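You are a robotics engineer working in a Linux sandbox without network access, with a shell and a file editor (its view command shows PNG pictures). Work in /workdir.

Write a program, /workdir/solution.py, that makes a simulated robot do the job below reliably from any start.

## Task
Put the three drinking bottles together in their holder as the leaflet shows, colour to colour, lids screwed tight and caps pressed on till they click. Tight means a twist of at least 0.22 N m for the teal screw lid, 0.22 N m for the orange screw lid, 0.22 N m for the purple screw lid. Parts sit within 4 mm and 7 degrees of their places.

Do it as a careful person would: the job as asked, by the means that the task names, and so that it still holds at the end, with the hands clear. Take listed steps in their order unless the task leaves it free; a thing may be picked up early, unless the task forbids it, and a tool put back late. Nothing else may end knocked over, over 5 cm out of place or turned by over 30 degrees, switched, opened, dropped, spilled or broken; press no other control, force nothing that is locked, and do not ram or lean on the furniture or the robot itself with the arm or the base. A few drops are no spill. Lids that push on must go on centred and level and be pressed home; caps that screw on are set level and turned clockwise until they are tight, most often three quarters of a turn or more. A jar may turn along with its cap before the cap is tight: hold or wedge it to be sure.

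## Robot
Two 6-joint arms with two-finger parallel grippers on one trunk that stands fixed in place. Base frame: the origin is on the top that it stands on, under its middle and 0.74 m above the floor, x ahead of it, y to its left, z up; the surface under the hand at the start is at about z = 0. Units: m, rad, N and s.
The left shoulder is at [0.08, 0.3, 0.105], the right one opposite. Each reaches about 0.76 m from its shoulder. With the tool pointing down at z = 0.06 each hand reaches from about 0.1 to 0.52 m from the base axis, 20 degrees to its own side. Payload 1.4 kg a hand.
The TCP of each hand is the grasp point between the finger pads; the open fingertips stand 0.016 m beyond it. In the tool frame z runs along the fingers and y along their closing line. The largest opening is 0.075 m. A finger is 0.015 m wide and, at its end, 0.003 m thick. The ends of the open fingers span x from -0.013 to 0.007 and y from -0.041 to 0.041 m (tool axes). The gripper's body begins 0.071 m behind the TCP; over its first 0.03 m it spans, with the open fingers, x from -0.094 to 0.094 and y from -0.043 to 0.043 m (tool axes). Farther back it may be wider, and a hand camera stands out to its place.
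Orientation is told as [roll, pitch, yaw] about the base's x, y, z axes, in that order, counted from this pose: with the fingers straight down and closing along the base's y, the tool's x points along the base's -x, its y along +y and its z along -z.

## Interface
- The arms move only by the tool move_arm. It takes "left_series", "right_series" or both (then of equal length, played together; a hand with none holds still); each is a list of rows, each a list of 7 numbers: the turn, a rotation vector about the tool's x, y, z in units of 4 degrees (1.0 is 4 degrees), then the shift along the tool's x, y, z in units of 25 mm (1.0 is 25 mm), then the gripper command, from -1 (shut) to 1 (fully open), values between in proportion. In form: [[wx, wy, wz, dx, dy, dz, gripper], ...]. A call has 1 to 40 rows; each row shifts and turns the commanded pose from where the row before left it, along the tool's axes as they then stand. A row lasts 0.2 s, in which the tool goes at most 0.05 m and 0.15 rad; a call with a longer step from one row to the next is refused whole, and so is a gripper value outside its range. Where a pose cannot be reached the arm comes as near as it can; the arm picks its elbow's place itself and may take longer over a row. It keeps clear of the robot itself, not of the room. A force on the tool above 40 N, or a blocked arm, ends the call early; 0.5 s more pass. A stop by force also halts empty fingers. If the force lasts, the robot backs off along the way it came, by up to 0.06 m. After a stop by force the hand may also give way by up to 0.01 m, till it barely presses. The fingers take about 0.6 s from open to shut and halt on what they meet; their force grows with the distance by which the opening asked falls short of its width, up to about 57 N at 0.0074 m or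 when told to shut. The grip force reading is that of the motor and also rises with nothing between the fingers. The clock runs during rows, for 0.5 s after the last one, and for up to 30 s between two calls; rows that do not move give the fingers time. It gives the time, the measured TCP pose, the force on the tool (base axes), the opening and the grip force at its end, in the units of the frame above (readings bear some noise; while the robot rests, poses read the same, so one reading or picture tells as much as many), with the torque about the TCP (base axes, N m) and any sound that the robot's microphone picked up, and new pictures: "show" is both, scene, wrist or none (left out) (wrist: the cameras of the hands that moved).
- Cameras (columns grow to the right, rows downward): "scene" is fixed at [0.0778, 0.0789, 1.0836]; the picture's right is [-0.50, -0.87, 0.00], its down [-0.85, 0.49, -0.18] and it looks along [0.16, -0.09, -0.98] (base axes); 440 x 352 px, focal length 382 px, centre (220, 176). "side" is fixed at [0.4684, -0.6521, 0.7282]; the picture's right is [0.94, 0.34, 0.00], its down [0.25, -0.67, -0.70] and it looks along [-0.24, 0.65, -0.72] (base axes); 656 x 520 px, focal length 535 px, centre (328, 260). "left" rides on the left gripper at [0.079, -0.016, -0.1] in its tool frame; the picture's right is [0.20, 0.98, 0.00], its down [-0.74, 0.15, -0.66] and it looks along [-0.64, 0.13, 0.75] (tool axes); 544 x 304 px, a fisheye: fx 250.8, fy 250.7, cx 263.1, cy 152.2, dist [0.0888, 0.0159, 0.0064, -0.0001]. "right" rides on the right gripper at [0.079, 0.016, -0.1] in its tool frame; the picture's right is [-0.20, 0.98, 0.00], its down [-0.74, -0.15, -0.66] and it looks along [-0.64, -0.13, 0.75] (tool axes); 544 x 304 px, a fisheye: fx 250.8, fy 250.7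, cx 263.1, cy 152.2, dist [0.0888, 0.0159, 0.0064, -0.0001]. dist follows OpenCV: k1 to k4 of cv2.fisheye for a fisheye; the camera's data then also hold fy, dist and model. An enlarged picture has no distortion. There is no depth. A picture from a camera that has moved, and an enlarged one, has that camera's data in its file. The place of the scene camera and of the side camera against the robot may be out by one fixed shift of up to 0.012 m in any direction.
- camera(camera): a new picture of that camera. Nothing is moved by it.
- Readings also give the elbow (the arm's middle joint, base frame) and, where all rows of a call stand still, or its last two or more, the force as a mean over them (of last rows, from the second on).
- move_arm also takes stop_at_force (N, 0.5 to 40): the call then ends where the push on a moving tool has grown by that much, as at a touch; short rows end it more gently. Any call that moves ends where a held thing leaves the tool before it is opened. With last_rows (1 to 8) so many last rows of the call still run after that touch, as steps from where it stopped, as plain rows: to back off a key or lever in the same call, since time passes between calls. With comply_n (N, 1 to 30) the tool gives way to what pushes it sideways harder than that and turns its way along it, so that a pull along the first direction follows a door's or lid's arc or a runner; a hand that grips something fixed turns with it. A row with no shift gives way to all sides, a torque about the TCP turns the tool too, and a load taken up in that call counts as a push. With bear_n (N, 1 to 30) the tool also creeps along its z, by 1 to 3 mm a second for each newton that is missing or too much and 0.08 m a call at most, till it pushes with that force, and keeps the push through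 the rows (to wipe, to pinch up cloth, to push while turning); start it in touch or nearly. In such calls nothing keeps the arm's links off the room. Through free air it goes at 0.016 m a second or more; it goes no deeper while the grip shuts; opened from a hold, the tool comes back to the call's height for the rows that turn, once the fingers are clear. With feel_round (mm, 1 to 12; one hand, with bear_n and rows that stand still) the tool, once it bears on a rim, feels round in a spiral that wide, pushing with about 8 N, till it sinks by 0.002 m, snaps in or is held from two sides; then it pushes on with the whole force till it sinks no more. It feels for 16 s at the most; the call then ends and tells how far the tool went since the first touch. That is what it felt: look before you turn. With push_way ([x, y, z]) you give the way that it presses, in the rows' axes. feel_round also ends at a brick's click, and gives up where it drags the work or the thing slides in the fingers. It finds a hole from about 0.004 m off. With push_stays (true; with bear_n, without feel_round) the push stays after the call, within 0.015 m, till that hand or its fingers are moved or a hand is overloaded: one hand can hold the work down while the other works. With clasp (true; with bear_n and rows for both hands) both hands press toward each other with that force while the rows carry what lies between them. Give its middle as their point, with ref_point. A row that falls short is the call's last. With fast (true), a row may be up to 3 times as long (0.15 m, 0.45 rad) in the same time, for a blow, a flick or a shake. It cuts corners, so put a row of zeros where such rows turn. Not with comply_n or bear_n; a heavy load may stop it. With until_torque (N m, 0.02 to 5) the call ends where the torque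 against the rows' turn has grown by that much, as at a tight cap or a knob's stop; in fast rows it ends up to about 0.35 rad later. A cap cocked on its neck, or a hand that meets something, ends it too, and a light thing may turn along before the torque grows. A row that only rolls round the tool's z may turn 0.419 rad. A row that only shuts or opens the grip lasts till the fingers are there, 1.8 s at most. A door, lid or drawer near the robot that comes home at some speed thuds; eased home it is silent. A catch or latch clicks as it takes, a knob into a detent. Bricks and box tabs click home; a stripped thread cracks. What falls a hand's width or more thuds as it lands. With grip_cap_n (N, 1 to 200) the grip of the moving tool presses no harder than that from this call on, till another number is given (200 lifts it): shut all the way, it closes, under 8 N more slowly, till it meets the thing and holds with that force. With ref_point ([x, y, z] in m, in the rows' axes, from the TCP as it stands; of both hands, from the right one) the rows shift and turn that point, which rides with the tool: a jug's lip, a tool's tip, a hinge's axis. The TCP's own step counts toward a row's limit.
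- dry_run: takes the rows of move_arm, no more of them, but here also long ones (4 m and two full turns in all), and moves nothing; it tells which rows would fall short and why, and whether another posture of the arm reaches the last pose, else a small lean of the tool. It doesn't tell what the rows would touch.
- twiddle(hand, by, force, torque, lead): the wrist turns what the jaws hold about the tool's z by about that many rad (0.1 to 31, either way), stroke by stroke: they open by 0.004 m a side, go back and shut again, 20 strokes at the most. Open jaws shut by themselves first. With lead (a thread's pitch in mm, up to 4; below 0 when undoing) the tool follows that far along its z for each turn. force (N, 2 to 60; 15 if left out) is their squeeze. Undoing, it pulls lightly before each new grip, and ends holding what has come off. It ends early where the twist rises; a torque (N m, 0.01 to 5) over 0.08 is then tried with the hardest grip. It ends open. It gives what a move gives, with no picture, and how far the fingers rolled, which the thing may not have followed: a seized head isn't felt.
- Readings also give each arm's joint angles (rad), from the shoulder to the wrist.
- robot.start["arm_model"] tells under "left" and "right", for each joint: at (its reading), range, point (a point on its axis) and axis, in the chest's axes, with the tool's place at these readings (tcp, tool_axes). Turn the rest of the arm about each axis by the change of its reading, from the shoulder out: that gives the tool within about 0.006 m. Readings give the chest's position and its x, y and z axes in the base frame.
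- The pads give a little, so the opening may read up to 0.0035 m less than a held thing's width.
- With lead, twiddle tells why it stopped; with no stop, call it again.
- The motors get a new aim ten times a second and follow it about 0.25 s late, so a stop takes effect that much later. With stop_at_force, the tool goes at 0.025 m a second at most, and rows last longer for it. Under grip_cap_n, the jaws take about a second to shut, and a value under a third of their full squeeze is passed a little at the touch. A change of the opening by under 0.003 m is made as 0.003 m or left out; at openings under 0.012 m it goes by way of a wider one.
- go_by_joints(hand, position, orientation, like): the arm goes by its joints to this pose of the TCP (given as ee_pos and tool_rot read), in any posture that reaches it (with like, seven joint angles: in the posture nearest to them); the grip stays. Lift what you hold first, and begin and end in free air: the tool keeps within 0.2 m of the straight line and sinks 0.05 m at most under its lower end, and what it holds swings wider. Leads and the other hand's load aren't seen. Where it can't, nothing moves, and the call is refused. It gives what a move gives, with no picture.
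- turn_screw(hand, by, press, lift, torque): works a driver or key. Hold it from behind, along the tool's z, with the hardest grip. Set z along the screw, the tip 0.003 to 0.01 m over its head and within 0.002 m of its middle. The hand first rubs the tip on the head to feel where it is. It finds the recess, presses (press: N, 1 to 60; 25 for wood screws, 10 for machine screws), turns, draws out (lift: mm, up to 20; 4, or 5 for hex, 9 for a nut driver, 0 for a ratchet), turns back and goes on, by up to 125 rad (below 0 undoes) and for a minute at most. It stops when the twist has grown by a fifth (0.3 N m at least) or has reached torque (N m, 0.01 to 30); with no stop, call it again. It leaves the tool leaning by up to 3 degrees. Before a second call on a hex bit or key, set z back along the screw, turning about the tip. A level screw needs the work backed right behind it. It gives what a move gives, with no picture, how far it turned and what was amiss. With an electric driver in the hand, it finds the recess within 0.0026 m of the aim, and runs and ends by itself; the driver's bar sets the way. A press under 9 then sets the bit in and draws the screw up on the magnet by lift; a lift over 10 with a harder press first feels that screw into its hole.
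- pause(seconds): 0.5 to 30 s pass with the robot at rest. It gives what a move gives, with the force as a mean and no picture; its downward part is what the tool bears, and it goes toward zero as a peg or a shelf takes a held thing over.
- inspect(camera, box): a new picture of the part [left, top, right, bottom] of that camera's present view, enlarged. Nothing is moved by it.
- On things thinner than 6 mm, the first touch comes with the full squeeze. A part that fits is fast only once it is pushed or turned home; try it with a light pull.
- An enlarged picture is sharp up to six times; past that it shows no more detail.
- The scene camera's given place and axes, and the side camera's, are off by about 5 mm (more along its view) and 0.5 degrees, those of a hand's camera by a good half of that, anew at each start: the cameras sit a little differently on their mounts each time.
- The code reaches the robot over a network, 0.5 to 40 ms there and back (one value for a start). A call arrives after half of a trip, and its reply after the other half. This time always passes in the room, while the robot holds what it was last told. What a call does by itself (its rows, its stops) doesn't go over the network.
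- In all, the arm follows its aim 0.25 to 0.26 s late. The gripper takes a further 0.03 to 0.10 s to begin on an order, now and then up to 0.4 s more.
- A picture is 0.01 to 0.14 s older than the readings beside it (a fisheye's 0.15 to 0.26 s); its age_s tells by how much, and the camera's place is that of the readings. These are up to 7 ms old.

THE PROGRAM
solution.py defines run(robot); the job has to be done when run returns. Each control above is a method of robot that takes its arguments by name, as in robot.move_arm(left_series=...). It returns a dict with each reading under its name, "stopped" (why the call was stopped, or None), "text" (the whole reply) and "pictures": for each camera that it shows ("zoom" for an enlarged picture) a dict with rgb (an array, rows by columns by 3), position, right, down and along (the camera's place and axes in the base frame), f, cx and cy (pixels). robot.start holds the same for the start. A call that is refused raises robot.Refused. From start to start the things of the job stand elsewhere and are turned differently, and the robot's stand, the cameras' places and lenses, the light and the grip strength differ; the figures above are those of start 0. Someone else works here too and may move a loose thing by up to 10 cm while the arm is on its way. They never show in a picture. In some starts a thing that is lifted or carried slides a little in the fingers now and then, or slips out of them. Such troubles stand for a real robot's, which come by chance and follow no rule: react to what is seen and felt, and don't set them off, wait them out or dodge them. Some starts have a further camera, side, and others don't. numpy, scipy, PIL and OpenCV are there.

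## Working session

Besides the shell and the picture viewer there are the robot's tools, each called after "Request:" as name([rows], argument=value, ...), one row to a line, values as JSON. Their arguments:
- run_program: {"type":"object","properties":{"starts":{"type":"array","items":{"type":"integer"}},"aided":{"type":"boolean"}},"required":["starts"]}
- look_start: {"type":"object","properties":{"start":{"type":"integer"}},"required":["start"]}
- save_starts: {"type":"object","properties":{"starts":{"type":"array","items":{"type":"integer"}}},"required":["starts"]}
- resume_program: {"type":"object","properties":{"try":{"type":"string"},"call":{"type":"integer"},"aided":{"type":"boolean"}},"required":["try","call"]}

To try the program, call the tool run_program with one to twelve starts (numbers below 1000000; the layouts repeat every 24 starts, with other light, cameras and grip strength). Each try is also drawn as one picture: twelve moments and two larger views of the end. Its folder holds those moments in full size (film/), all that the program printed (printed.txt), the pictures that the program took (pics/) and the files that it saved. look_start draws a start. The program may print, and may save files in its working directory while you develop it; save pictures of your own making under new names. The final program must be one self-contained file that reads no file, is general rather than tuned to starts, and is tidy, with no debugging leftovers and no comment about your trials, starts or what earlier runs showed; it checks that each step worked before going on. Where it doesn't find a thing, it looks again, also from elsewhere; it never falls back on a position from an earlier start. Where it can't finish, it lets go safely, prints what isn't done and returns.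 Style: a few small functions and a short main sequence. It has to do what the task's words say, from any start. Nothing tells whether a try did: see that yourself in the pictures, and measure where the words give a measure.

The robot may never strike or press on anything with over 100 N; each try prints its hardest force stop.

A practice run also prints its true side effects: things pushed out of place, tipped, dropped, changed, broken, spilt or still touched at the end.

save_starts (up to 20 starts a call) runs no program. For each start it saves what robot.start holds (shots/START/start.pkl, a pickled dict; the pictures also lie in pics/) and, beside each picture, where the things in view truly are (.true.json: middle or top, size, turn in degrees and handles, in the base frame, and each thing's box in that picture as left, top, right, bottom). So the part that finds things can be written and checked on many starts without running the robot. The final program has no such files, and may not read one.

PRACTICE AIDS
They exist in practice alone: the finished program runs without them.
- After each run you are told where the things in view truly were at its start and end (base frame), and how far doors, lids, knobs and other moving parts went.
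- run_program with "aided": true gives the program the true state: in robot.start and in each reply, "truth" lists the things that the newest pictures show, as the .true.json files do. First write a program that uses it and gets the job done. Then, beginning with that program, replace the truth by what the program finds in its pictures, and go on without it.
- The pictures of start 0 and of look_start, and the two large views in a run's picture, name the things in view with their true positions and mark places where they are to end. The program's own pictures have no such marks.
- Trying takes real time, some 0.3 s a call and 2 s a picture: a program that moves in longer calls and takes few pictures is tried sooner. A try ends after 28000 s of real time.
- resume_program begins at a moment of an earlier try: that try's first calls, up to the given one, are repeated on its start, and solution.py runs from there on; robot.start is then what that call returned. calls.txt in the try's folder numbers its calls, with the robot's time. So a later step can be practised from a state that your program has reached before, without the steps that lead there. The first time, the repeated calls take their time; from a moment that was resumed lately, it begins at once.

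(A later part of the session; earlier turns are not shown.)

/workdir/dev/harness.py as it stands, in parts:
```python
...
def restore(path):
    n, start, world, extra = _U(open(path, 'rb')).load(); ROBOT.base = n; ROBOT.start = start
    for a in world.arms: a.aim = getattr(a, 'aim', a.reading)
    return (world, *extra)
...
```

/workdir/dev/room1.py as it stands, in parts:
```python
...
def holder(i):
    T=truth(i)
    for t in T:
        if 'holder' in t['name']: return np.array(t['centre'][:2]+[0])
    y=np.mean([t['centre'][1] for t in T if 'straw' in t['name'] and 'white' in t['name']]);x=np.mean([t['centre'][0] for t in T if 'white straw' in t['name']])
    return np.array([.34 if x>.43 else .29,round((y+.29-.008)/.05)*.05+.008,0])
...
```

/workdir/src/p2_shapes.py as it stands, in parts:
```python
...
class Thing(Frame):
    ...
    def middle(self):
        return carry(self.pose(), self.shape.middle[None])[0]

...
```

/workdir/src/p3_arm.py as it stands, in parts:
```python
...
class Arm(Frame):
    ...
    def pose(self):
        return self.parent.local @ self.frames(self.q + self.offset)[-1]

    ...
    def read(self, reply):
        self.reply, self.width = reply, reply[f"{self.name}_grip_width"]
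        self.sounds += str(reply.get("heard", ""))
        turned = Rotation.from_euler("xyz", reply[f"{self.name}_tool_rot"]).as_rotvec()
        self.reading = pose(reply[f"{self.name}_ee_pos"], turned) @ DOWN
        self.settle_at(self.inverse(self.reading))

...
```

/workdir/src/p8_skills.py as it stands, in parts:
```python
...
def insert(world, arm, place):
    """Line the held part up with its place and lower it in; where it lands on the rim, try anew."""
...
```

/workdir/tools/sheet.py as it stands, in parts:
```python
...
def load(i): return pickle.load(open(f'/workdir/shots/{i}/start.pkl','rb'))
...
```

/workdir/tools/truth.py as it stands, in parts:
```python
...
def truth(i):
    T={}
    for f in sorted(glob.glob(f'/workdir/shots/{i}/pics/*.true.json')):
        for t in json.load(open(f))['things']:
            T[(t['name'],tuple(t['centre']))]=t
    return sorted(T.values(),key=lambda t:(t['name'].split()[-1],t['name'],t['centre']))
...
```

```bash
cd /workdir && cat src/p8_skills.py src/p9_main.py dev/harness.py dev/full.py dev/x10.py tools/build.sh
```

```text
# ---------------------------------------------------------------------------------------------- handling

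def reach_for(world, arm, part, anchor, grip):
    """Bring the open fingers round a part, with two looks on the way; the grip is given in the anchor's axes."""
    planned, known = anchor.pose(), [thing for thing in world.needed if thing.found]
    arm.set_fingers(opening_for(part))
    travel(world, arm, arm.joints_for(planned @ grip @ slide(Z, -STAND_OFF)))
    for back in (0.025, 0):
        if part not in world.look_at(arm, [part]) or not all(thing.found for thing in known):
            part.doubt()
            raise Trouble(f"the {part.name} or a thing beside it does not show where it was")
        goal = spun_like(anchor.pose(), planned) @ grip
        if arm.glide(goal @ slide(Z, -back)):
            raise Trouble(f"the hand met something on its way to the {part.name}")
    arm.settle_on(goal)


def close_on(arm, part):
    arm.set_fingers(0)
    note("width", arm.width, arm.reply[f"{arm.name}_finger_force"])
    if abs(arm.width - HOLDS[part.kind][1] + 2 * MM) > 7.5 * MM:
        part.doubt()
        raise Trouble(f"the fingers closed to {arm.width / MM:.0f} mm on the {part.name}")


def pick(world, arm, part, grip):
    """Grip a part and lift it. From then on it rides with the tool, centred between the fingers."""
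    reach_for(world, arm, part, part, grip)
    close_on(arm, part)
    if part.shape is SHAPES["sleeved straw"]:
        sleeve = Thing(world.belief, "sleeve")
        sleeve.reset(part.pose(), spread(1, 1))
        part.shape, sleeve.found, sleeve.trust = SHAPES["straw"], True, SURE
        world.things.append(sleeve)
    held = inv(arm.tool.pose()) @ part.pose()
    centre = carry(held, inv(held)[2, 3] * Z[None])[0]
    held = pose(centre * [1, 0, 1], np.cross(held[:3, 2], held[:3, 2] * [1, 0, 1])) @ pose(-centre) @ held
    part.reset(held, spread(0, 0), arm.tool)
    part.loosen_in(arm.tool.pose(), spread([2, 0.6, 2], [1.5, 2.5, 1.5]))
    arm.load = part
    carry_to(arm, slide(Z, LIFT) @ part.pose())


def holds(arm):
    return arm.width > HOLDS[arm.load.kind][1] - 0.01


def carry_to(arm, T, **options):
    """Move the held part along a straight line to a pose."""
    stopped = arm.glide(spun_like(T, arm.load.pose()) @ inv(arm.load.local), **options)
    if not holds(arm):
        raise Trouble(f"the {arm.load.name} slipped out of the fingers")
    if stopped:
        raise Trouble(f"the {arm.load.name} met something: {stopped}")


def bring_over(world, arm, T, costs, rise):
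    """Carry the held part to a point over a pose, turned as the costs favour."""
    travel(world, arm, arm.joints_for(slide(Z, rise) @ T @ SPINS[costs.argmin()] @ inv(arm.load.local)))


def misfit(part, T):
    """How far a part is beside and above a pose, and how far it leans from it."""
    here = inv(T) @ part.pose()
    return norm(here[:2, 3]), here[2, 3], angle_between(here[:3, 2], Z)


def watch(world, arm, *others):
    """Look at the held part, which may have slid in the fingers, and at what lies round its foot."""
    part = arm.load
    for slid in (1, 6, 15):
        part.loosen_in(arm.tool.pose(), slid * spread([0.5, 0.05, 0.5], [0.1, 0.7, 0.1]))
        shown = world.look_at(arm, [part, *others], part.pose()[:3, 3] + 0.04 * grid(*[(-1, 1)] * 3))
        if part in shown:
            return shown
    raise Trouble(f"the {part.name} does not show in the fingers")


def line_up(world, arm, place, height, tolerance):
    """Hold the part about that high over its place, and correct and look until it is centred and level."""
    part = arm.load
    for _ in range(5):
        for sink in np.linspace(3 * MM, 0, 5):
            carry_to(arm, place.pose(height + sink))
            beside, above, _ = misfit(part, place.pose())
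            if beside < 0.7 * tolerance and above < height + 5 * MM:
                break
        watch(world, arm, place.seat)
        beside, above, lean = misfit(part, place.pose())
        note("line up", np.array([beside / MM, above / MM, lean / DEG]))
        if beside < tolerance and lean < 1.2 * DEG:
            return


def touch_down(arm, T):
    """Lower the held part a little beyond a pose, so that it bears lightly on what it meets, and ease off."""
    carry_to(arm, slide(Z, -6 * MM) @ T, push=downward(0), spacing=0.012)
    arm.follow([arm.q], push=downward(0))


def insert(world, arm, place):
    """Line the held part up with its place and lower it in; where it lands on the rim, try anew."""
    part, seat, heights = arm.load, place.seat, SEATS[arm.load.kind]
    seat.loosen(spread([0.5, 0.5, 0.2], 0.2))
    if seat not in watch(world, arm, seat) and world.holder not in world.look_at(arm, [world.holder]):
        seat.doubt()
        raise Trouble(f"the {seat.name} does not show where it was")
    if heights.clear - heights.fit > 8 * MM:
        line_up(world, arm, place, heights.clear + 6 * MM, 2.5 * MM)
    trial = max(heights.fit - 0.012, heights.leave)
    for _ in range(4):
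        line_up(world, arm, place, heights.fit + 4 * MM, heights.play)
        touch_down(arm, place.pose(trial))
        seat.loosen(spread([0.3, 0.3, 0.1], 0.2))
        watch(world, arm, seat)
        beside, above, lean = misfit(part, place.pose())
        note("trial", np.array([beside / MM, above / MM, lean / DEG]), truth_of(part.kind))
        if above < (heights.fit + trial) / 2:
            if trial > heights.leave:
                touch_down(arm, place.pose(heights.leave))
            return
    raise Trouble(f"the {part.name} does not go in")


def open_and_leave(arm):
    arm.set_fingers(arm.gape)
    arm.glide(arm.tool.pose() @ slide(Z, -STAND_OFF))


def let_go(arm, local, parent=None):
    """Open the fingers and back away along them; the part is expected to settle at that pose."""
    part, arm.load = arm.load, None
    part.reset(local, spread([1.5, 1.5, 3], 1.5), parent)
    open_and_leave(arm)


def confirm(world, arm, place, highest):
    """See that the part which the hand has left sits at its place; if not, it counts as loose again."""
    part = place.part
    world.holder.loosen(spread([1, 1, 0], [0, 0, 0.3]))
    shown = part in world.look_at(arm, [part, place.seat]) or any(examine(world, part) for _ in range(3))
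    beside, above, lean = misfit(part, place.pose())
    note("confirm", part.name, shown, np.array([beside / MM, above / MM, lean / DEG]), truth_of(part.kind))
    if not shown or beside > 4 * MM or above > highest or lean > 6 * DEG:
        place.part = None
        part.attach(None) if shown else world.lose(part)
        raise Trouble(f"the {part.name} does not sit at its place")


def set_aside(world, arm, place):
    """Put the held part down on the bare table, where a new grip can take it on to its place."""
    part, grip = arm.load, inv(arm.load.local)[None]
    T = plan_stopover(world, part, place, lambda T: Plan(table_costs(world, part, T, arm, grip).min(), arm, part, grip))[2]
    if T is None:
        raise Trouble(f"no place to put the {part.name} down")
    note("set aside", T[:3, 2:].T)
    bring_over(world, arm, T, table_costs(world, part, T, arm, grip), LIFT)
    with contextlib.suppress(Trouble):
        watch(world, arm)
    carry_to(arm, slide(Z, 8 * MM) @ T)
    touch_down(arm, T)
    let_go(arm, part.pose())
    part.doubt()


def draw_back(world, arm):
    """After trouble, give up a load that has slipped, and leave a tight spot."""
    slipped = arm.load and not holds(arm)
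    if slipped:
        world.lose(arm.load)
        arm.load = None
    if not arm.load:
        arm.set_fingers(arm.gape)
    for _ in range(5):
        if clearance(world, arm, arm.q[None], arm.width, arm.carried())[0] < PATH_MARGIN:
            here = arm.tool.pose()
            arm.glide(slide(Z, 0.03) @ here if arm.load or slipped else here @ slide(Z, -0.03))


# ---------------------------------------------------------------------------------------------- fastening

TIGHT, FREE_TURNS, MOST_TURNS = 0.3, 2.3, 7


def twist_once(arm, path, push):
    """One clockwise stroke under a push; returns the twist at its end, by the torque read and the wrist's lag."""
    stopped = arm.follow(path, push=downward(push), rest=2)
    lag = Rotation.from_matrix((arm.reading @ inv(arm.frames(path[-1])[-1]))[:3, :3]).as_rotvec()[2]
    twist = (arm.reply[f"{arm.name}_torque"][2] + STIFFNESS[-1] * lag) / 2
    arm.follow([arm.q] if stopped else path[-1:], push=downward(0))
    if stopped:
        raise Trouble(f"the stroke was stopped: {stopped}")
    return twist


def screw_tight(world, place):
    """Turn a lid stroke by stroke till the twist stays high; a firm push keeps the bottle from turning along."""
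    lid, bottle = place.part, place.seat
    arm, stroke = plan_stroke(world, lid)
    note("stroke", arm.name, len(stroke), stroke[0][:3, 2])
    reach_for(world, arm, lid, bottle, stroke[0])
    poses, twists = bottle.pose() @ stroke, [0]
    path = arm.joints_for(poses)
    for turns in np.arange(0, MOST_TURNS, (len(stroke) - 1) / len(SPINS)):
        close_on(arm, lid)
        twists.append(twist_once(arm, path, LID_PUSH if turns > FREE_TURNS or max(twists) > TIGHT / 2 else 8))
        note("twist", round(turns, 2), round(twists[-1], 3))
        if min(twists[-2:]) > TIGHT:
            break
        arm.set_fingers(arm.gape)
        arm.follow(path[::-1])
        arm.settle_on(poses[0])
    lid.reset(place.local @ slide(Z, 2 * MM), spread([1, 1, 4], 1), bottle)
    open_and_leave(arm)
    confirm(world, arm, place, highest=8 * MM)
    if min(twists[-2:]) < TIGHT or misfit(lid, place.pose())[1] > 3 * MM:
        raise Trouble(f"the {lid.name} is not tight")


def press_home(arm):
    """Press the gripped cap down, harder each time, as far as the arm allows. True if it clicks."""
    q = arm.q
    for force in (CAP_PUSH, 22, 30):
        if "snap" not in arm.sounds and (force == CAP_PUSH or arm.give(q, force) < 1):
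            arm.follow(np.linspace(q, arm.strained(q, downward(force)), 5)[1:], rest=2, push=downward(0))
            arm.follow([q], push=downward(0))
    return "snap" in arm.sounds


def press_again(world, place):
    """Grip a cap that has not clicked with the arm that can press hardest there, and press it home."""
    cap = place.part
    _, arm, _, grip = plan_move(world, cap, cap.pose(),
                                lambda arm, grips: hold_costs(world, arm, cap, cap.pose(), grips, 0, 30))
    reach_for(world, arm, cap, cap, grip)
    arm.sounds = ""
    close_on(arm, cap)
    clicked = press_home(arm)
    open_and_leave(arm)
    confirm(world, arm, place, highest=4 * MM)
    if not clicked:
        raise Trouble(f"the {cap.name} does not click")


# ---------------------------------------------------------------------------------------------- the job

MOST_MISHAPS = 8


def suits(part, place):
    return part.found and part.colour in (None, place.colour) and not isinstance(part.parent, Thing)


def fetch(world, kind, places):
    """Pick up the part that is easiest to bring to one of the places, by a stopover if need be."""
    pairs = [(part, place) for part in world.parts[kind] for place in places if suits(part, place)]
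    if not pairs or not world.holder.found:
        raise Trouble(f"no {kind} or no holder is to be seen")
    plan = cheapest(plan_delivery(world, part, part.pose(), place) for part, place in pairs)
    note("direct", plan.cost)
    cost = plan.cost
    for part, place in pairs:
        if cost > 7:
            detour, leg, _ = plan_stopover(world, part, place, lambda T: plan_move(
                world, part, part.pose(), functools.partial(table_costs, world, part, T)))
            cost, plan = cheapest([(cost, plan), (min(detour, 7), leg)]) if detour + 2 < cost else (cost, plan)
    if not np.isfinite(cost):
        raise Trouble(f"no way to bring a {kind} to its place")
    note("plan", plan.part.name, cost, plan.arm.name, plan.grip[:3, 2:].T.ravel(), plan.part.pose()[:3, 2:].T.ravel())
    try:
        pick(world, plan.arm, plan.part, plan.grip)
    except Trouble:
        plan.part.mishaps += 1
        raise
    return plan.arm


def deliver(world, arm, places):
    """Put the held part in the best of its places, or down for a new grip if this one suits none."""
    part, seat = arm.load, SEATS[arm.load.kind]
    choices = [(seat_costs(world, part, place, arm, inv(part.local)[None]), place) for place in places if suits(part, place)]
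    costs, place = min(choices, key=lambda choice: choice[0].min())
    part.mishaps += 1
    if not np.isfinite(costs.min()) or part.mishaps % 4 == 3:
        return set_aside(world, arm, place)
    bring_over(world, arm, place.pose(), costs, seat.clear + 0.03)
    arm.sounds = ""
    insert(world, arm, place)
    fast = press_home(arm) if part.kind == "cap" else part.kind != "lid"
    place.part, rest = part, seat.leave * (part.kind == "lid")
    let_go(arm, place.local @ slide(Z, rest), place.seat)
    confirm(world, arm, place, highest=rest + 3.5 * MM)
    place.done = fast


def advance(world, kind, places):
    """Do the next thing for one step of the leaflet: fasten a part that is in place, or bring the next one."""
    survey(world)
    placed = next((place for place in places if place.part), None)
    if placed:
        {"lid": screw_tight, "cap": press_again}.get(kind, lambda *_: None)(world, placed)
        placed.done = True
    else:
        deliver(world, next((arm for arm in world.arms if arm.load), None) or fetch(world, kind, places), places)


def attempt(world, action, *arguments):
    """Run an action; after trouble, bring the hands into the clear. True if there was none."""
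    try:
        action(world, *arguments)
        return True
    except (Trouble, world.robot.Refused) as trouble:
        print(f"Trouble: {trouble}.")
        note("TROUBLE", trouble)
    for arm in world.arms:
        with contextlib.suppress(Trouble, world.robot.Refused):
            draw_back(world, arm)
    return False


def clear_hands(world):
    for arm in world.arms:
        if arm.load:
            set_aside(world, arm, None)
    park(world, *world.arms)


def unfold(world):
    for arm in world.arms:
        stops = [arm.q, arm.q - 0.6 * np.eye(6)[1], arm.parked * [0, 1, 1, 1, 1, 1], arm.parked]
        arm.follow(np.vstack([arm.sweep(a, b, 0.04) for a, b in zip(stops, stops[1:])]))


def assemble(world):
    for kind, places in world.places.items():
        mishaps = 0
        while mishaps < MOST_MISHAPS and any(place.is_open() for place in places):
            checkpoint(world, f"{kind}_{len(ROBOT.log) - 1 + ROBOT.base}")
            mishaps += not attempt(world, advance, kind, [place for place in places if place.is_open()])
        any(attempt(world, clear_hands) for _ in range(3))
    undone = [place.name for places in world.places.values() for place in places if not place.done]
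    print("Not done: " + ", ".join(undone) if undone else "All three bottles are put together.")


# ---- development harness
import sys, pickle, io, time, os
sys.path[:0] = ['/workdir/dev', '/workdir/tools']
from base import Rec
from dbg import short, overlay
np.set_printoptions(precision=4, suppress=True, linewidth=200)
LOG = open('notes.txt', 'a')
ROBOT = None
def note(*a):
    print(f'[{len(ROBOT.log) - 1 + ROBOT.base}]', *a, file=LOG, flush=True)
class _P(pickle.Pickler):
    def persistent_id(s, o):
        if o is ROBOT: return ('robot', 0)
        if isinstance(o, type) and globals().get(o.__name__) is o and o.__module__ == __name__: return ('cls', o.__name__)
        if isinstance(o, Shape): return ('shape', [k for k, v in SHAPES.items() if v is o][0])
        if isinstance(o, Fit): return ('none', 0)
class _U(pickle.Unpickler):
    def persistent_load(s, p): return {'robot': lambda: ROBOT, 'cls': lambda: globals()[p[1]], 'shape': lambda: SHAPES[p[1]], 'none': lambda: None}[p[0]]()
def checkpoint(world, tag, *extra):
    n = len(ROBOT.log) - 1 + ROBOT.base
    _P(open(f'ck_{tag}.pkl', 'wb')).dump((n, ROBOT.start, world, extra)); note('checkpoint', tag)
def restore(path):
    n, start, world, extra = _U(open(path, 'rb')).load(); ROBOT.base = n; ROBOT.start = start
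    for a in world.arms: a.aim = getattr(a, 'aim', a.reading)
    return (world, *extra)
_follow_things = World.follow_things
os.makedirs('ov', exist_ok=True)
def _ft(self, view, first=()):
    for t in self.things: t.fit = None
    r = _follow_things(self, view, first)
    cam = 'scene' if view.camera is self.scene else 'hand'
    note('  see', cam, ' '.join(f"{short(t)}{'' if t in r else '!'}:{t.fit.quality * 100:.0f}" if t.fit else f'{short(t)}:none' for t in self.things if t.fit or t in first))
    cv2.imwrite(f'ov/{len(ROBOT.log) - 1 + ROBOT.base:04d}.jpg', overlay(view, 1))
    return r
World.follow_things = _ft
_follow = Arm.follow
def _fo(self, path, rest=1, **o):
    r = _follow(self, path, rest, **o)
    if len(path) or r or 'sound' in self.reply['text']:
        path = path if len(path) else [self.q]
        e = step_between(self.frames(path[-1])[-1], self.reading); R = self.reading[:3, :3]
        note('  move', self.name, len(path), 'err', (R @ e[:3] / MM).round(1), (R @ e[3:] / DEG).round(1), 'F', self.reply[self.name + '_wrist_force'], 'T', self.reply[self.name + '_torque'], 'w', self.width, 'push' if o.get('push') is not None else '', [l[:110] for l in self.reply['text'].split('\n') if not l.startswith(('clock', 'left', 'right', 'chest', 'stops so'))] or '')
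    return r
Arm.follow = _fo
def start_dev(robot):
    global ROBOT
    ROBOT = Rec(robot); ROBOT.base = 0
    return ROBOT
def end_dev():
    slim = [(n, k, {a: b for a, b in r.items() if a != 'pictures'} if i and not KEEP else r, dt) for i, (n, k, r, dt) in enumerate(ROBOT.log)]
    pickle.dump(slim, open('log.pkl', 'wb'))
KEEP = False

def truth_of(*names):
    for n, k, r, _ in ROBOT.log[::-1]:
        if 'truth' in r and r.get('pictures'):
            return [(t['name'], t['centre'], t['yaw'], t['tilt']) for t in r['truth'] if any(x in t['name'] for x in names)]
def run(robot):
    robot = start_dev(robot)
    try:
        world = World(robot)
        unfold(world)
        assemble(world)
    finally:
        end_dev()
from truth import truth
from dbg import nearest
def run(robot):
    robot = start_dev(robot)
    try:
        world = World(robot)
        unfold(world)
        survey(world)
        note([(short(t), round(t.trust, 2)) for t in world.things])
        checkpoint(world, 'survey')
    finally:
        end_dev()
#!/bin/bash
cd /workdir; cat src/p[1-9]*.py dev/harness.py "$@" > solution.py; python -m py_compile solution.py
```

View /workdir/start0/pics/000_side.png

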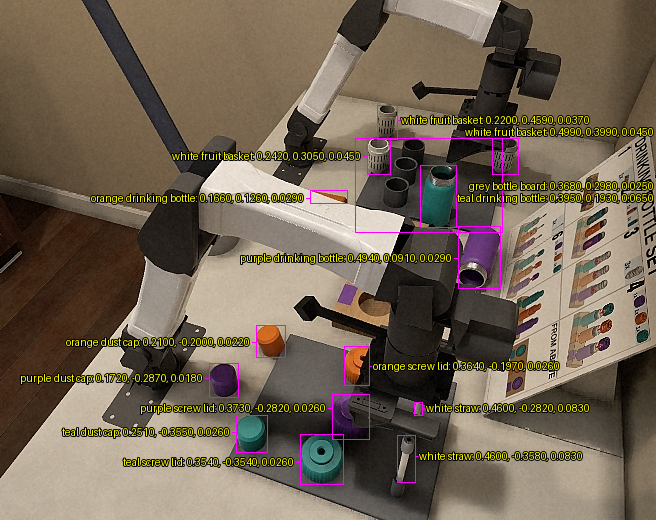

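```bash
cd /workdir && ls runs/021_start10 runs/021_start10/ov runs/021_start10/pics | head -120; cat runs/021_start10/notes.txt | cut -c1-220 | head -40; cat tools/truth.py dev/dbg.py dev/base.py
```

```text
runs/021_start10:
calls.txt
film
film.png
log.pkl
notes.txt
ov
pics
printed.txt
solution.py

runs/021_start10/ov:
0011.jpg
0012.jpg
0013.jpg
0014.jpg
0015.jpg
0017.jpg
0018.jpg
0021.jpg
0022.jpg
0023.jpg
0024.jpg
0027.jpg
0028.jpg
0030.jpg
0033.jpg
0034.jpg
0037.jpg
0038.jpg
0041.jpg
0042.jpg
0043.jpg
0046.jpg
0049.jpg
0052.jpg
0053.jpg
0054.jpg
0057.jpg
0058.jpg
0060.jpg
0062.jpg
0063.jpg
0065.jpg

runs/021_start10/pics:
000_left.json
000_left.png
000_right.json
000_right.png
000_scene.json
000_scene.png
000_side.json
000_side.png
004_zoom.json
004_zoom.png
005_zoom.json
005_zoom.png
006_zoom.json
006_zoom.png
007_zoom.json
007_zoom.png
008_zoom.json
008_zoom.png
009_zoom.json
009_zoom.png
010_zoom.json
010_zoom.png
011_zoom.json
011_zoom.png
012_zoom.json
012_zoom.png
013_zoom.json
013_zoom.png
015_zoom.json
015_zoom.png
016_zoom.json
016_zoom.png
017_zoom.json
017_zoom.png
019_left.json
019_left.png
020_zoom.json
020_zoom.png
025_zoom.json
025_zoom.png
026_zoom.json
026_zoom.png
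027_zoom.json
027_zoom.png
028_zoom.json
028_zoom.png
031_zoom.json
031_zoom.png
032_zoom.json
032_zoom.png
035_zoom.json
035_zoom.png
039_left.json
039_left.png
040_zoom.json
040_zoom.png
045_zoom.json
045_zoom.png
046_zoom.json
046_zoom.png
050_zoom.json
050_zoom.png
051_zoom.json
051_zoom.png
052_zoom.json
052_zoom.png
055_zoom.json
055_zoom.png
059_left.json
059_left.png
064_right.json
064_right.png
065_zoom.json
065_zoom.png
[1]   move left 20 err [-0.4 -1.5  0.6] [-0.1  0.  -0.3] F [0.1, -0.1, -2.5] T [0.03, -0.01, -0.06] w 0.075  
[2]   move right 21 err [1.2 0.5 1. ] [-0.1 -0.1 -0. ] F [0.6, 0.0, 0.2] T [-0.02, -0.03, -0.02] w 0.075  
[11]   see scene 
[12]   see scene pB:62 U:58
[13]   see scene H:62 tL:69 oL:71 pL:70 pC:86
[14]   see scene pL:66 S:63
[15]   see scene tC:75 oC:70 pC:66
[16]   move left 12 err [-0.3  1.   0. ] [-0.  -0.1  0. ] F [-1.5, -1.3, -1.4] T [-0.06, -0.01, -0.03] w 0.075  
[17]   see hand 
[18]   see scene F:36
[19]   move left 12 err [0.4 0.4 0.5] [0.6 0.3 0.4] F [0.4, -0.2, 0.2] T [0.04, 0.03, 0.04] w 0.075  
[20]   move right 19 err [-3.8  1.2  0.2] [-0.2  0.1 -0.3] F [0.7, -0.5, 0.2] T [-0.03, 0.04, 0.0] w 0.075  
[21]   see hand F:54 tB!:14
[22]   see scene H:57 oB:80
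[23]   see scene tB!:16
[24]   see scene F:41
[25]   move left 1 err [ 0.5  0.1 -0.7] [-0.  -0.2 -0.2] F [0.5, -0.1, -0.3] T [0.04, 0.0, 0.0] w 0.075  
[26]   move right 4 err [ 0.1 -3.2  0.3] [0.6 0.1 0.6] F [-0.5, -0.1, -1.0] T [0.02, -0.01, 0.0] w 0.075  
[27]   see hand F:none oB!:27
[28]   see scene H:52 oB:54
[29]   move right 7 err [ 0.8  2.2 -2.6] [-0.2 -0.  -0. ] F [0.0, -0.4, -0.5] T [-0.03, 0.02, -0.02] w 0.075  
[30]   see hand H:none oB:67 U:63
[31]   move right 17 err [-1.4  0.5  3.2] [-0.  -0.3 -0.2] F [1.0, 0.0, -0.7] T [-0.05, -0.03, -0.06] w 0.075  
[32]   move left 18 err [ 0.6 -1.7  1.2] [-0.7 -0.1 -0.3] F [0.2, 0.6, -1.0] T [-0.04, 0.0, -0.03] w 0.075  
[33]   see hand oB:71 pB!:28 tL!:35 oL!:33 pL:35 pC!:4
[34]   see scene F:none
[35]   move right 1 err [-0.4 -0.1  0.7] [ 0.1  0.  -0.1] F [-1.5, -0.6, 1.3] T [-0.01, 0.0, 0.04] w 0.075  
[36]   move left 20 err [-1.4  0.  -2.9] [0.5 0.1 0.1] F [-0.9, -1.0, -1.5] T [0.03, 0.0, -0.01] w 0.075  
[37]   see hand F:68 tB:53 oB:77
[38]   see scene F:none
[39]   move left 13 err [-0.6  3.   0.1] [-0.6 -0.1  0.1] F [0.8, -0.6, -0.9] T [0.03, -0.02, 0.02] w 0.075  
[40]   move right 18 err [ 0.7 -0.4 -4. ] [-0.6  0.3  0.2] F [-1.1, -0.1, -1.8] T [-0.03, -0.01, -0.05] w 0.075  
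[41]   see hand H:79 F:65 tB:59 oB:66
[42]   see scene pB:60 K:77 U:57
[43]   see scene F:none
[44]   move left 1 err [0.4 0.3 1.4] [0.4 0.1 0.4] F [1.5, 1.3, 0.9] T [-0.05, 0.02, 0.02] w 0.075  
[45]   move right 5 err [ 1.7 -0.6  2.4] [ 0.7  0.  -0.3] F [0.4, 0.1, 0.0] T [0.0, -0.01, 0.02] w 0.075  
[46]   see hand H:67 F:64 tB:43 oB:66
[47]   move right 19 err [ 0.5 -0.6  2.2] [-0.4 -0.2  0.1] F [0.1, 0.0, -0.2] T [0.0, -0.02, 0.02] w 0.075  
[48]   move left 9 err [-1.5 -1.9  1.5] [-0.2  0.1 -0.5] F [-1.3, 0.1, -1.4] T [-0.01, -0.02, -0.04] w 0.075  
import json,glob,os
def truth(i):
    T={}
    for f in sorted(glob.glob(f'/workdir/shots/{i}/pics/*.true.json')):
        for t in json.load(open(f))['things']:
            T[(t['name'],tuple(t['centre']))]=t
    return sorted(T.values(),key=lambda t:(t['name'].split()[-1],t['name'],t['centre']))
if __name__=='__main__':
    for i in range(24):
        if not os.path.exists(f'/workdir/shots/{i}/start.pkl'): continue
        print('==',i)
        s=''
        for t in truth(i):
            n=t['name'].split()
            if n[-1]=='straw' and t['tilt']==0 and abs(t['centre'][2]-0.083)<0.002:
                s+=f" straw({t['centre'][0]:.3f},{t['centre'][1]:.3f})"; continue
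            s+=f" {n[0][0]}-{n[-1]}({t['centre'][0]:.3f},{t['centre'][1]:.3f},{t['centre'][2]:.3f}"+(f" T{t['tilt']} y{t['yaw']:.0f}" if t['tilt'] or n[-1] in('board','holder') else '')+')'
        print(s)
import numpy as np,cv2
def short(t): return (t.colour[0] if t.colour else '')+{'bottle':'B','basket':'K','lid':'L','straw':'S','cap':'C','cup':'U','holder':'H','leaflet':'F','sleeve':'V'}[t.kind]
def nearest(t,T):
    c=[np.array(x['centre']) for x in T if x['name'].split()[-1]==t.kind and (not t.colour or x['name'].startswith(t.colour))]
    return min(((t.middle()-x)*1000 for x in c),key=np.linalg.norm) if c else None
def report(w,T):
    s=''
    for t in w.things:
        f=getattr(t,'fit',None)
        if not t.found: s+=f' {short(t)}:--';continue
        e=nearest(t,T)
        if f or e is not None and np.linalg.norm(e)>15: s+=f' {short(t)}:'+(f'{f.quality*100:.0f}' if f else '')+('' if e is None else f'/{np.linalg.norm(e):.0f}')
    return s
def overlay(v,sc=1,things=None):
    im=cv2.resize(v.rgb[:,:,::-1],None,fx=sc,fy=sc,interpolation=cv2.INTER_CUBIC)
    for t in things or v.world.things:
        if not t.found: continue
        P,u,n,g,seen=v.outline(t,t.pose(),max(.001,5/sc*v.pixel_size(t.middle())))
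        for p in u[seen]: cv2.circle(im,tuple(((p+.5)*sc*16-8).astype(int)),13,(0,0,255) if t.colour!='orange' else (255,0,0),-1,cv2.LINE_AA,4)
        if seen.any(): cv2.putText(im,short(t),tuple((u[seen].min(0)*sc).astype(int)),0,.45,(0,255,255),1)
    return im
import numpy as np, cv2, time, pickle, os
from scipy.spatial.transform import Rotation as Rot
np.set_printoptions(precision=4,suppress=True,linewidth=200)
DOWN=np.diag([-1.,1,-1])
def rv(v): return Rot.from_rotvec(v).as_matrix()
def vr(R): return Rot.from_matrix(R).as_rotvec()
def rpy2R(a): return Rot.from_euler('xyz',a).as_matrix()@DOWN
def R2rpy(R): return Rot.from_matrix(R@DOWN).as_euler('xyz')
class Rec:
    def __init__(s,robot):
        s.r=robot; s.start=robot.start; s.log=[('start',{},robot.start,0)]; s.Refused=robot.Refused; s.last=dict(robot.start)
    def __getattr__(s,n):
        def f(**k):
            t=time.time(); r=getattr(s.r,n)(**k); s.log.append((n,k,r,time.time()-t))
            if 'clock' in r: s.last.update(r)
            return r
        return f
    def save(s): pickle.dump(s.log,open('log.pkl','wb'))
def meas(r,h): return np.array(r[h+'_ee_pos']),rpy2R(r[h+'_tool_rot'])
def rows(p0,R0,p1,R1,g,step=0.03,turn=0.12):
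    w=vr(R0.T@R1); n=max(1,int(np.ceil(max(np.linalg.norm(p1-p0)/step,np.linalg.norm(w)/turn))))
    out=[];R=R0
    for i in range(n):
        out.append([*(w/n/np.radians(4)),*(R.T@(p1-p0)/n/0.025),g]); R=R@rv(w/n)
    return [[float(x) for x in r] for r in out]
class Arm:
    def __init__(s,robot,h):
        s.r=robot;s.h=h;s.p,s.R=meas(robot.start,h);s.g=1
    def go(s,p=None,R=None,g=None,still=0,step=0.03,quiet=False,**k):
        p=s.p if p is None else np.array(p,float);R=s.R if R is None else R
        if g is not None:s.g=g
        rr=rows(s.p,s.R,p,R,s.g,step)+[[0,0,0,0,0,0,s.g]]*still
        while rr:
            r=s.r.move_arm(**{s.h+'_series':rr[:40]},**k); rr=rr[40:]
        s.p,s.R=p,R
        mp,mR=meas(r,s.h)
        if not quiet: print(s.h,'t',r['clock'],'cmd',p,'err',(mp-p)*1000,np.degrees(vr(mR@R.T)).round(2),'F',r[s.h+'_wrist_force'],'w',r[s.h+'_grip_width'],r['stopped'],round(s.r.log[-1][3],2))
        return r
def pitchyaw(pitch,yaw,roll=0):
    return rv([0,0,np.radians(yaw)])@rv([0,-np.radians(pitch),0])@DOWN@rv([0,0,np.radians(roll)])
```

```bash
cd /workdir && python - <<'E'
import sys; sys.path.insert(0,'tools')
from truth import truth
import numpy as np,os
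for i in range(24):
    if not os.path.exists(f'shots/{i}/start.pkl'): continue
    T=truth(i)
    h=[t for t in T if 'holder' in t['name']]
    l=[t for t in T if 'leaflet' in t['name'] or 'sheet' in t['name'] or 'card' in t['name']]
    print(i,[(t['centre'],t['yaw']) for t in h],[(t['name'],t['centre'],t['yaw'],t['tilt']) for t in l])
print(set(t['name'] for i in range(22) for t in truth(i)))
E
ls dev tools; cat dev/t_plan.py | head -60
```

```text
0 [] []
1 [] []
2 [] []
3 [] []
4 [] []
5 [] []
6 [] []
7 [([0.29, 0.208, 0.017], -90.0)] []
8 [] []
9 [] []
10 [([0.34, 0.158, 0.017], -90.0)] []
11 [] []
12 [] []
13 [] []
14 [] []
15 [] []
16 [] []
17 [] []
18 [] []
19 [] []
20 [] []
21 [] []
23 [] []
{'wooden bottle holder', 'white straw', 'purple drinking bottle', 'orange screw lid', 'teal dust cap', 'purple screw lid', 'teal screw lid', 'grey straw board', 'teal drinking bottle', 'orange dust cap', 'orange drinking bottle', 'purple dust cap', 'white fruit basket', 'grey bottle board'}
dev:
__pycache__
base.py
cal.pkl
cal1.py
cal2.py
collect.py
dbg.py
e1.py
e2.py
e3.py
fit0.py
full.py
grip1.py
harness.py
kin.py
kin0.py
lf.py
prof1.py
prof2.py
room1.py
room2.py
t_block.py
t_find.py
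t_grip.py
t_plan.py
t_reach.py
t_self.py
t_self2.py
t_stiff.py
t_unwrap.py
vis0.py
x1.py
x10.py
x2.py
x3.py
x4.py
x5.py
x6.py
x7.py
x8.py
x9.py

tools:
__pycache__
build.sh
mont.py
sheet.py
truth.py
import json, sys, pickle, glob, time, os
sys.path[:0] = ['/workdir/dev', '/workdir/tools']
exec(''.join(open(f).read() for f in sorted(glob.glob('/workdir/src/p[1-9]*.py'))))
from truth import truth
from dbg import short
np.set_printoptions(precision=2, suppress=True, linewidth=200)
def note(*a): pass
def make(i, seed=0):
    rng = np.random.default_rng(seed + i)
    class R: start = pickle.load(open(f'/workdir/shots/{i}/start.pkl', 'rb'))
    w = World(R); T = truth(i)
    for a in w.arms: a.q = a.parked
    H = next((np.array(t['centre'][:2] + [0]) for t in T if 'holder' in t['name']), None)
    st = np.array([t['centre'] for t in T if t['name'] == 'white straw']).mean(0)
    if H is None: H = np.array([.34 if st[0] > .43 else .29, round((st[1] + .29 - .008) / .05) * .05 + .008, 0])
    w.holder.reset(pose(H), spread(1, 1)); w.holder.found = True; w.mark_out()
    w.leaflet.reset(pose(H + [.2875, 0, .125]) @ spin(Y, -59.5 * DEG), spread(1, 1)); w.leaflet.found = True
    for t in T:
        kind = t['name'].split()[-1]
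        if kind not in w.parts: continue
        p = next(p for p in w.parts[kind] if not p.found and (not p.colour or t['name'].startswith(p.colour)))
        yaw = rng.uniform(0, 7)
        if t['tilt'] > 5:
            errs = np.zeros(72); ys = around(72)
            for cam in ('scene', 'side'):
                for tt in json.load(open(f'/workdir/shots/{i}/pics/000_{cam}.true.json'))['things']:
                    if tt['centre'] == t['centre'] and 'box' in tt:
                        pic = R.start['pictures'][cam]; F = inv(frame_of(pic))
                        pts = np.vstack([r * radial(around(24)) + h * Z for r, h in p.shape.corners])
                        P = carry(F @ pose(t['centre']) @ spin(Z, ys) @ spin(Y, t['tilt'] * DEG) @ pose(-p.shape.middle), pts)
                        uv = P[..., :2] / P[..., 2:] * pic['f']; sz = uv.max(1) - uv.min(1)
                        errs += ((sz - (np.array(tt['box'][2:]) - tt['box'][:2])) ** 2).sum(1)
            if errs.any(): yaw = ys[errs.argmin()] + np.pi * seed
            if t['tilt'] > 45: print('   ', i, t['name'], t['centre'], t['yaw'], 'axis yaw', round(yaw / DEG) % 360, errs.min().round(1))
        p.reset(pose(t['centre']) @ spin(Z, yaw) @ spin(Y, t['tilt'] * DEG) @ pose(-p.shape.middle), spread(1, 1)); p.found = True
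    xs, ys = (np.arange(a, b, 0.01) for a, b in zip(*w.table)); cells = grid(xs, ys, [0])
    plain = np.ones(len(cells), bool)
    for c, h in ((H + [.028, .29, 0], (.115, .14)), (H + [.028, -.29, 0], (.115, .14)), (H, (.055, .14))):
        plain &= (np.abs(cells - c)[:, :2] > h).any(1)
    plain &= (cells[:, 0] > 0.02) & ~((np.abs(np.abs(cells[:, 1]) - 0.3) < 0.06) & (cells[:, 0] < 0.27))
    room = cv2.distanceTransform(np.pad(plain.reshape(len(xs), -1), 1).astype(np.uint8), cv2.DIST_L2, 5)
    w.bare = cells, 0.01 * room[1:-1, 1:-1].ravel(); w.floor = BOARD
    return w
def pick(world, arm, part, grip):
    arm.load = part; part.reset(inv(grip), spread(0, 0), arm.tool)
if __name__ == '__main__':
  for i in map(int, sys.argv[1:]):
    if not os.path.exists(f'/workdir/shots/{i}/start.pkl'): continue
    w = make(i); out = f'{i} H{w.holder.middle()[:2]}'; t0 = time.time()
    for kind, places in w.places.items():
        for n in range(7):
            op = [p for p in places if p.is_open()]
            if not op: break
            try: arm = fetch(w, kind, op)
            except Trouble as e:
                out += f' **{kind} {e}'
                for p in op: p.done = True
                break
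            part = arm.load
            costs, place = min([(seat_costs(w, part, pl, arm, inv(part.local)[None]), pl) for pl in op if suits(part, pl)], key=lambda c: c[0].min())
```

```bash
cd /workdir && python tools/mont.py view/m.png 4 0.42 $(for i in 0 1 2 4 7 10 11 13 15 16 19 21; do ls shots/$i/pics/*scene.png; done) && cat tools/mont.py; cat runs/021_start10/calls.txt | head -20
```

```text
import sys,cv2,numpy as np,os
out,cols,sc=sys.argv[1],int(sys.argv[2]),float(sys.argv[3])
ims=[]
for f in sys.argv[4:]:
    im=cv2.imread(f)
    if sc!=1: im=cv2.resize(im,None,fx=sc,fy=sc,interpolation=cv2.INTER_CUBIC if sc>1 else cv2.INTER_AREA)
    cv2.putText(im,os.path.basename(f)[:-4],(3,14),0,0.5,(0,255,255),1)
    ims.append(im)
H=max(i.shape[0] for i in ims);W=max(i.shape[1] for i in ims)
ims=[cv2.copyMakeBorder(i,0,H-i.shape[0],0,W-i.shape[1],cv2.BORDER_CONSTANT) for i in ims]
while len(ims)%cols: ims.append(np.zeros_like(ims[0]))
cv2.imwrite(out,np.vstack([np.hstack(ims[k:k+cols]) for k in range(0,len(ims),cols)]))
1 4.8 s move_arm
2 9.7 s move_arm
3 9.7 s inspect
4 9.8 s inspect
5 9.8 s inspect
6 9.8 s inspect
7 9.8 s inspect
8 9.8 s inspect
9 9.9 s inspect
10 9.9 s inspect
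11 9.9 s inspect
12 22.3 s inspect
13 22.5 s inspect
14 22.8 s inspect
15 23.0 s inspect
16 26.6 s move_arm
17 26.6 s camera
18 29.2 s inspect
19 32.7 s move_arm
20 37.5 s move_arm
```

```bash
cd /workdir && cat > dev/load.py <<'E'
"""offline loader: exec the src modules + harness in this namespace"""
import sys, glob, os, tempfile, time, pickle, json
sys.path[:0] = ['/workdir/dev', '/workdir/tools']
os.makedirs('/tmp/w', exist_ok=True); os.chdir('/tmp/w')
exec(''.join(open(f).read() for f in sorted(glob.glob('/workdir/src/p[1-9]*.py'))) + open('/workdir/dev/harness.py').read())
class _R:
    log = [0]; base = 0; start = None
    class Refused(Exception): pass
ROBOT = _R()
from truth import truth
from dbg import nearest, report
def note(*a): print('   ', *a)
E
python - <<'E'
exec(open('/workdir/dev/load.py').read())
for f in sorted(glob.glob('/workdir/runs/021*/ck_survey.pkl')):
    w,=restore(f)
    print(f, w.holder.middle(), w.leaflet.middle()-w.holder.middle()*[1,1,0], Rotation.from_matrix(w.leaflet.pose()[:3,:3]).as_euler('xyz',degrees=True), round(w.leaflet.trust,2))
E
python tools/mont.py view/m.png 4 0.7 $(for i in 1 2 4 7 10 11 13 15 16 17 19 21; do ls runs/021_start$i/pics/000_scene.png; done)
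```

```text
/workdir/runs/021_start1/ck_survey.pkl [0.3457 0.1518 0.0169] [0.2821 0.001  0.1269] [ -0.351  -59.57     0.1254] 0.37
/workdir/runs/021_start11/ck_survey.pkl [0.3407 0.1115 0.017 ] [0.2817 0.0022 0.1327] [ -0.4126 -59.882   -0.0199] 0.45
/workdir/runs/021_start13/ck_survey.pkl [0.3537 0.1136 0.0168] [0.2947 0.0178 0.1289] [ -0.8239 -59.448    0.8719] 0.35
/workdir/runs/021_start15/ck_survey.pkl [ 0.3461 -0.0811  0.0168] [ 0.2815 -0.0012  0.127 ] [ -0.0125 -59.6128  -0.4721] 0.29
/workdir/runs/021_start7/ck_survey.pkl [0.2962 0.195  0.0171] [0.274  0.1096 0.1297] [ -1.3308 -59.6033   4.4148] 0.45
```

View /workdir/view/m.png

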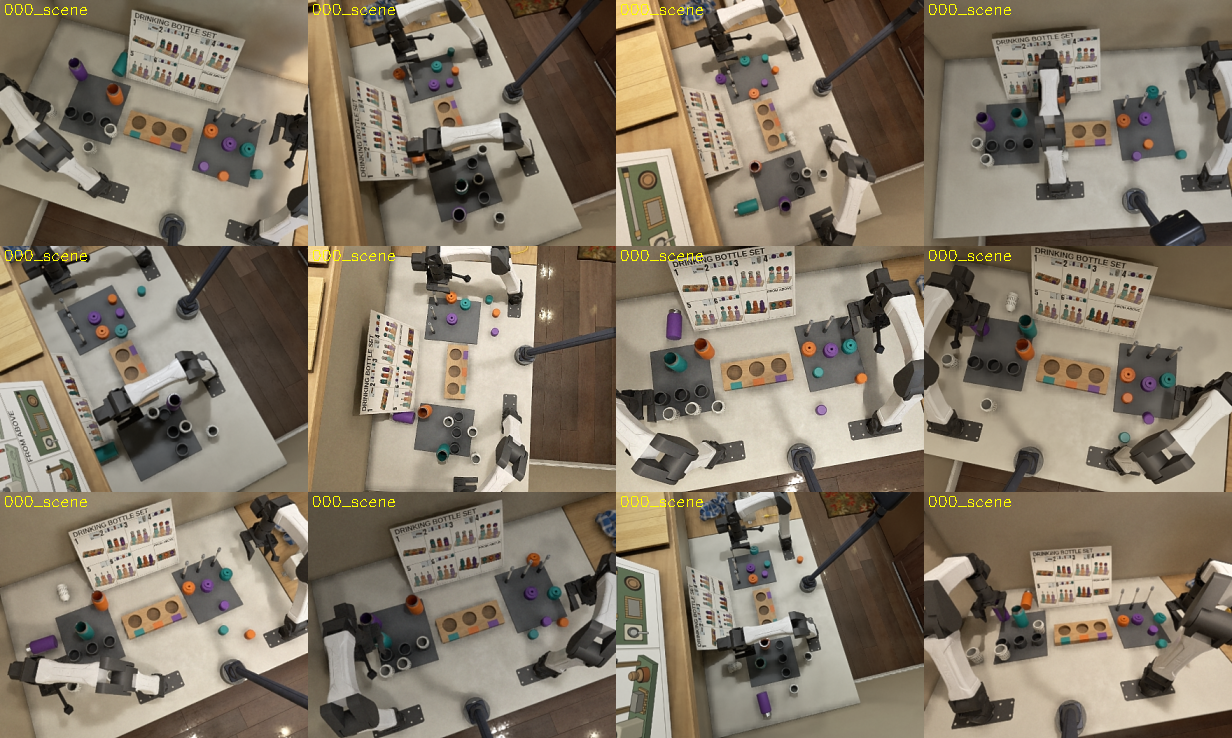

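```bash
cd /workdir && python - <<'E'
import json,cv2,numpy as np,pickle,os
for i in range(24):
    if not os.path.exists(f'shots/{i}/start.pkl'): continue
    s=pickle.load(open(f'shots/{i}/start.pkl','rb'));p=s['pictures']['scene']
    print(i,np.round(p['position'],2),np.round(p['along'],2),round(p['f']),'side' in s['pictures'] and np.round(s['pictures']['side']['position'],2))
E
python tools/mont.py view/m.png 2 1.4 $(for i in 2 4 10 19; do ls runs/021_start$i/pics/000_scene.png; done)
```

```text
0 [0.08 0.08 1.08] [ 0.16 -0.09 -0.98] 382 [ 0.47 -0.65  0.73]
1 [0.09 0.09 1.08] [ 0.26  0.08 -0.96] 374 [-0.1  -1.17  1.09]
2 [0.41 0.43 1.06] [-0.1  -0.33 -0.94] 328 [-1.45 -2.01  0.66]
3 [0.44 0.31 1.11] [-0.09 -0.21 -0.97] 326 [-0.29 -0.61  0.54]
4 [0.4  0.31 1.12] [-0.06 -0.19 -0.98] 299 [-0.26 -0.73  0.91]
5 [0.47 0.43 1.35] [-0.13 -0.28 -0.95] 484 [-0.2  -1.11  0.44]
6 [ 0.47 -0.08  1.1 ] [-0.17 -0.02 -0.99] 396 [-0.06 -0.94  1.07]
7 [-0.09  0.21  1.42] [ 0.29 -0.01 -0.96] 484 [-0.05  0.66  0.93]
8 [0.02 0.15 1.07] [ 0.31 -0.13 -0.94] 347 [-0.03 -0.62  0.76]
9 [0.22 0.08 1.11] [ 0.08  0.   -1.  ] 342 [-1.2  -2.13  0.7 ]
10 [0.41 0.48 1.4 ] [-0.11 -0.22 -0.97] 484 [ 0.1  -0.74  0.38]
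11 [0.3  0.22 1.13] [ 0.01 -0.1  -1.  ] 316 [-0.29 -0.47  0.48]
12 [ 0.12 -0.01  1.05] [ 0.2  -0.06 -0.98] 424 [-0.13 -0.76  1.12]
13 [0.14 0.1  1.04] [ 0.2  -0.03 -0.98] 383 [ 0.37 -1.09  1.3 ]
14 [0.01 0.35 1.09] [ 0.29 -0.2  -0.94] 356 [-0.13 -0.91  0.83]
15 [ 0.11 -0.14  1.06] [ 0.24  0.05 -0.97] 394 [-0.04 -0.94  0.97]
16 [0.03 0.34 1.1 ] [ 0.28 -0.11 -0.95] 369 [-0.01 -0.25  0.96]
17 [0.11 0.03 1.07] [ 0.25 -0.08 -0.96] 369 [ 0.05 -0.65  0.86]
18 [-0.1   0.38  1.42] [ 0.28 -0.21 -0.94] 484 [-0.18 -0.86  0.97]
19 [0.34 0.43 1.12] [-0.06 -0.25 -0.97] 274 [-0.51 -0.93  1.26]
20 [0.06 0.12 1.05] [ 0.29  0.01 -0.96] 363 [-0.04 -0.8   0.97]
21 [-0.07 -0.01  0.63] [ 0.66 -0.09 -0.75] 215 [ 0.3  -0.95  1.13]
23 [ 0.03 -0.01  1.04] [ 0.31 -0.03 -0.95] 427 [ 0.18 -1.28  1.27]
```

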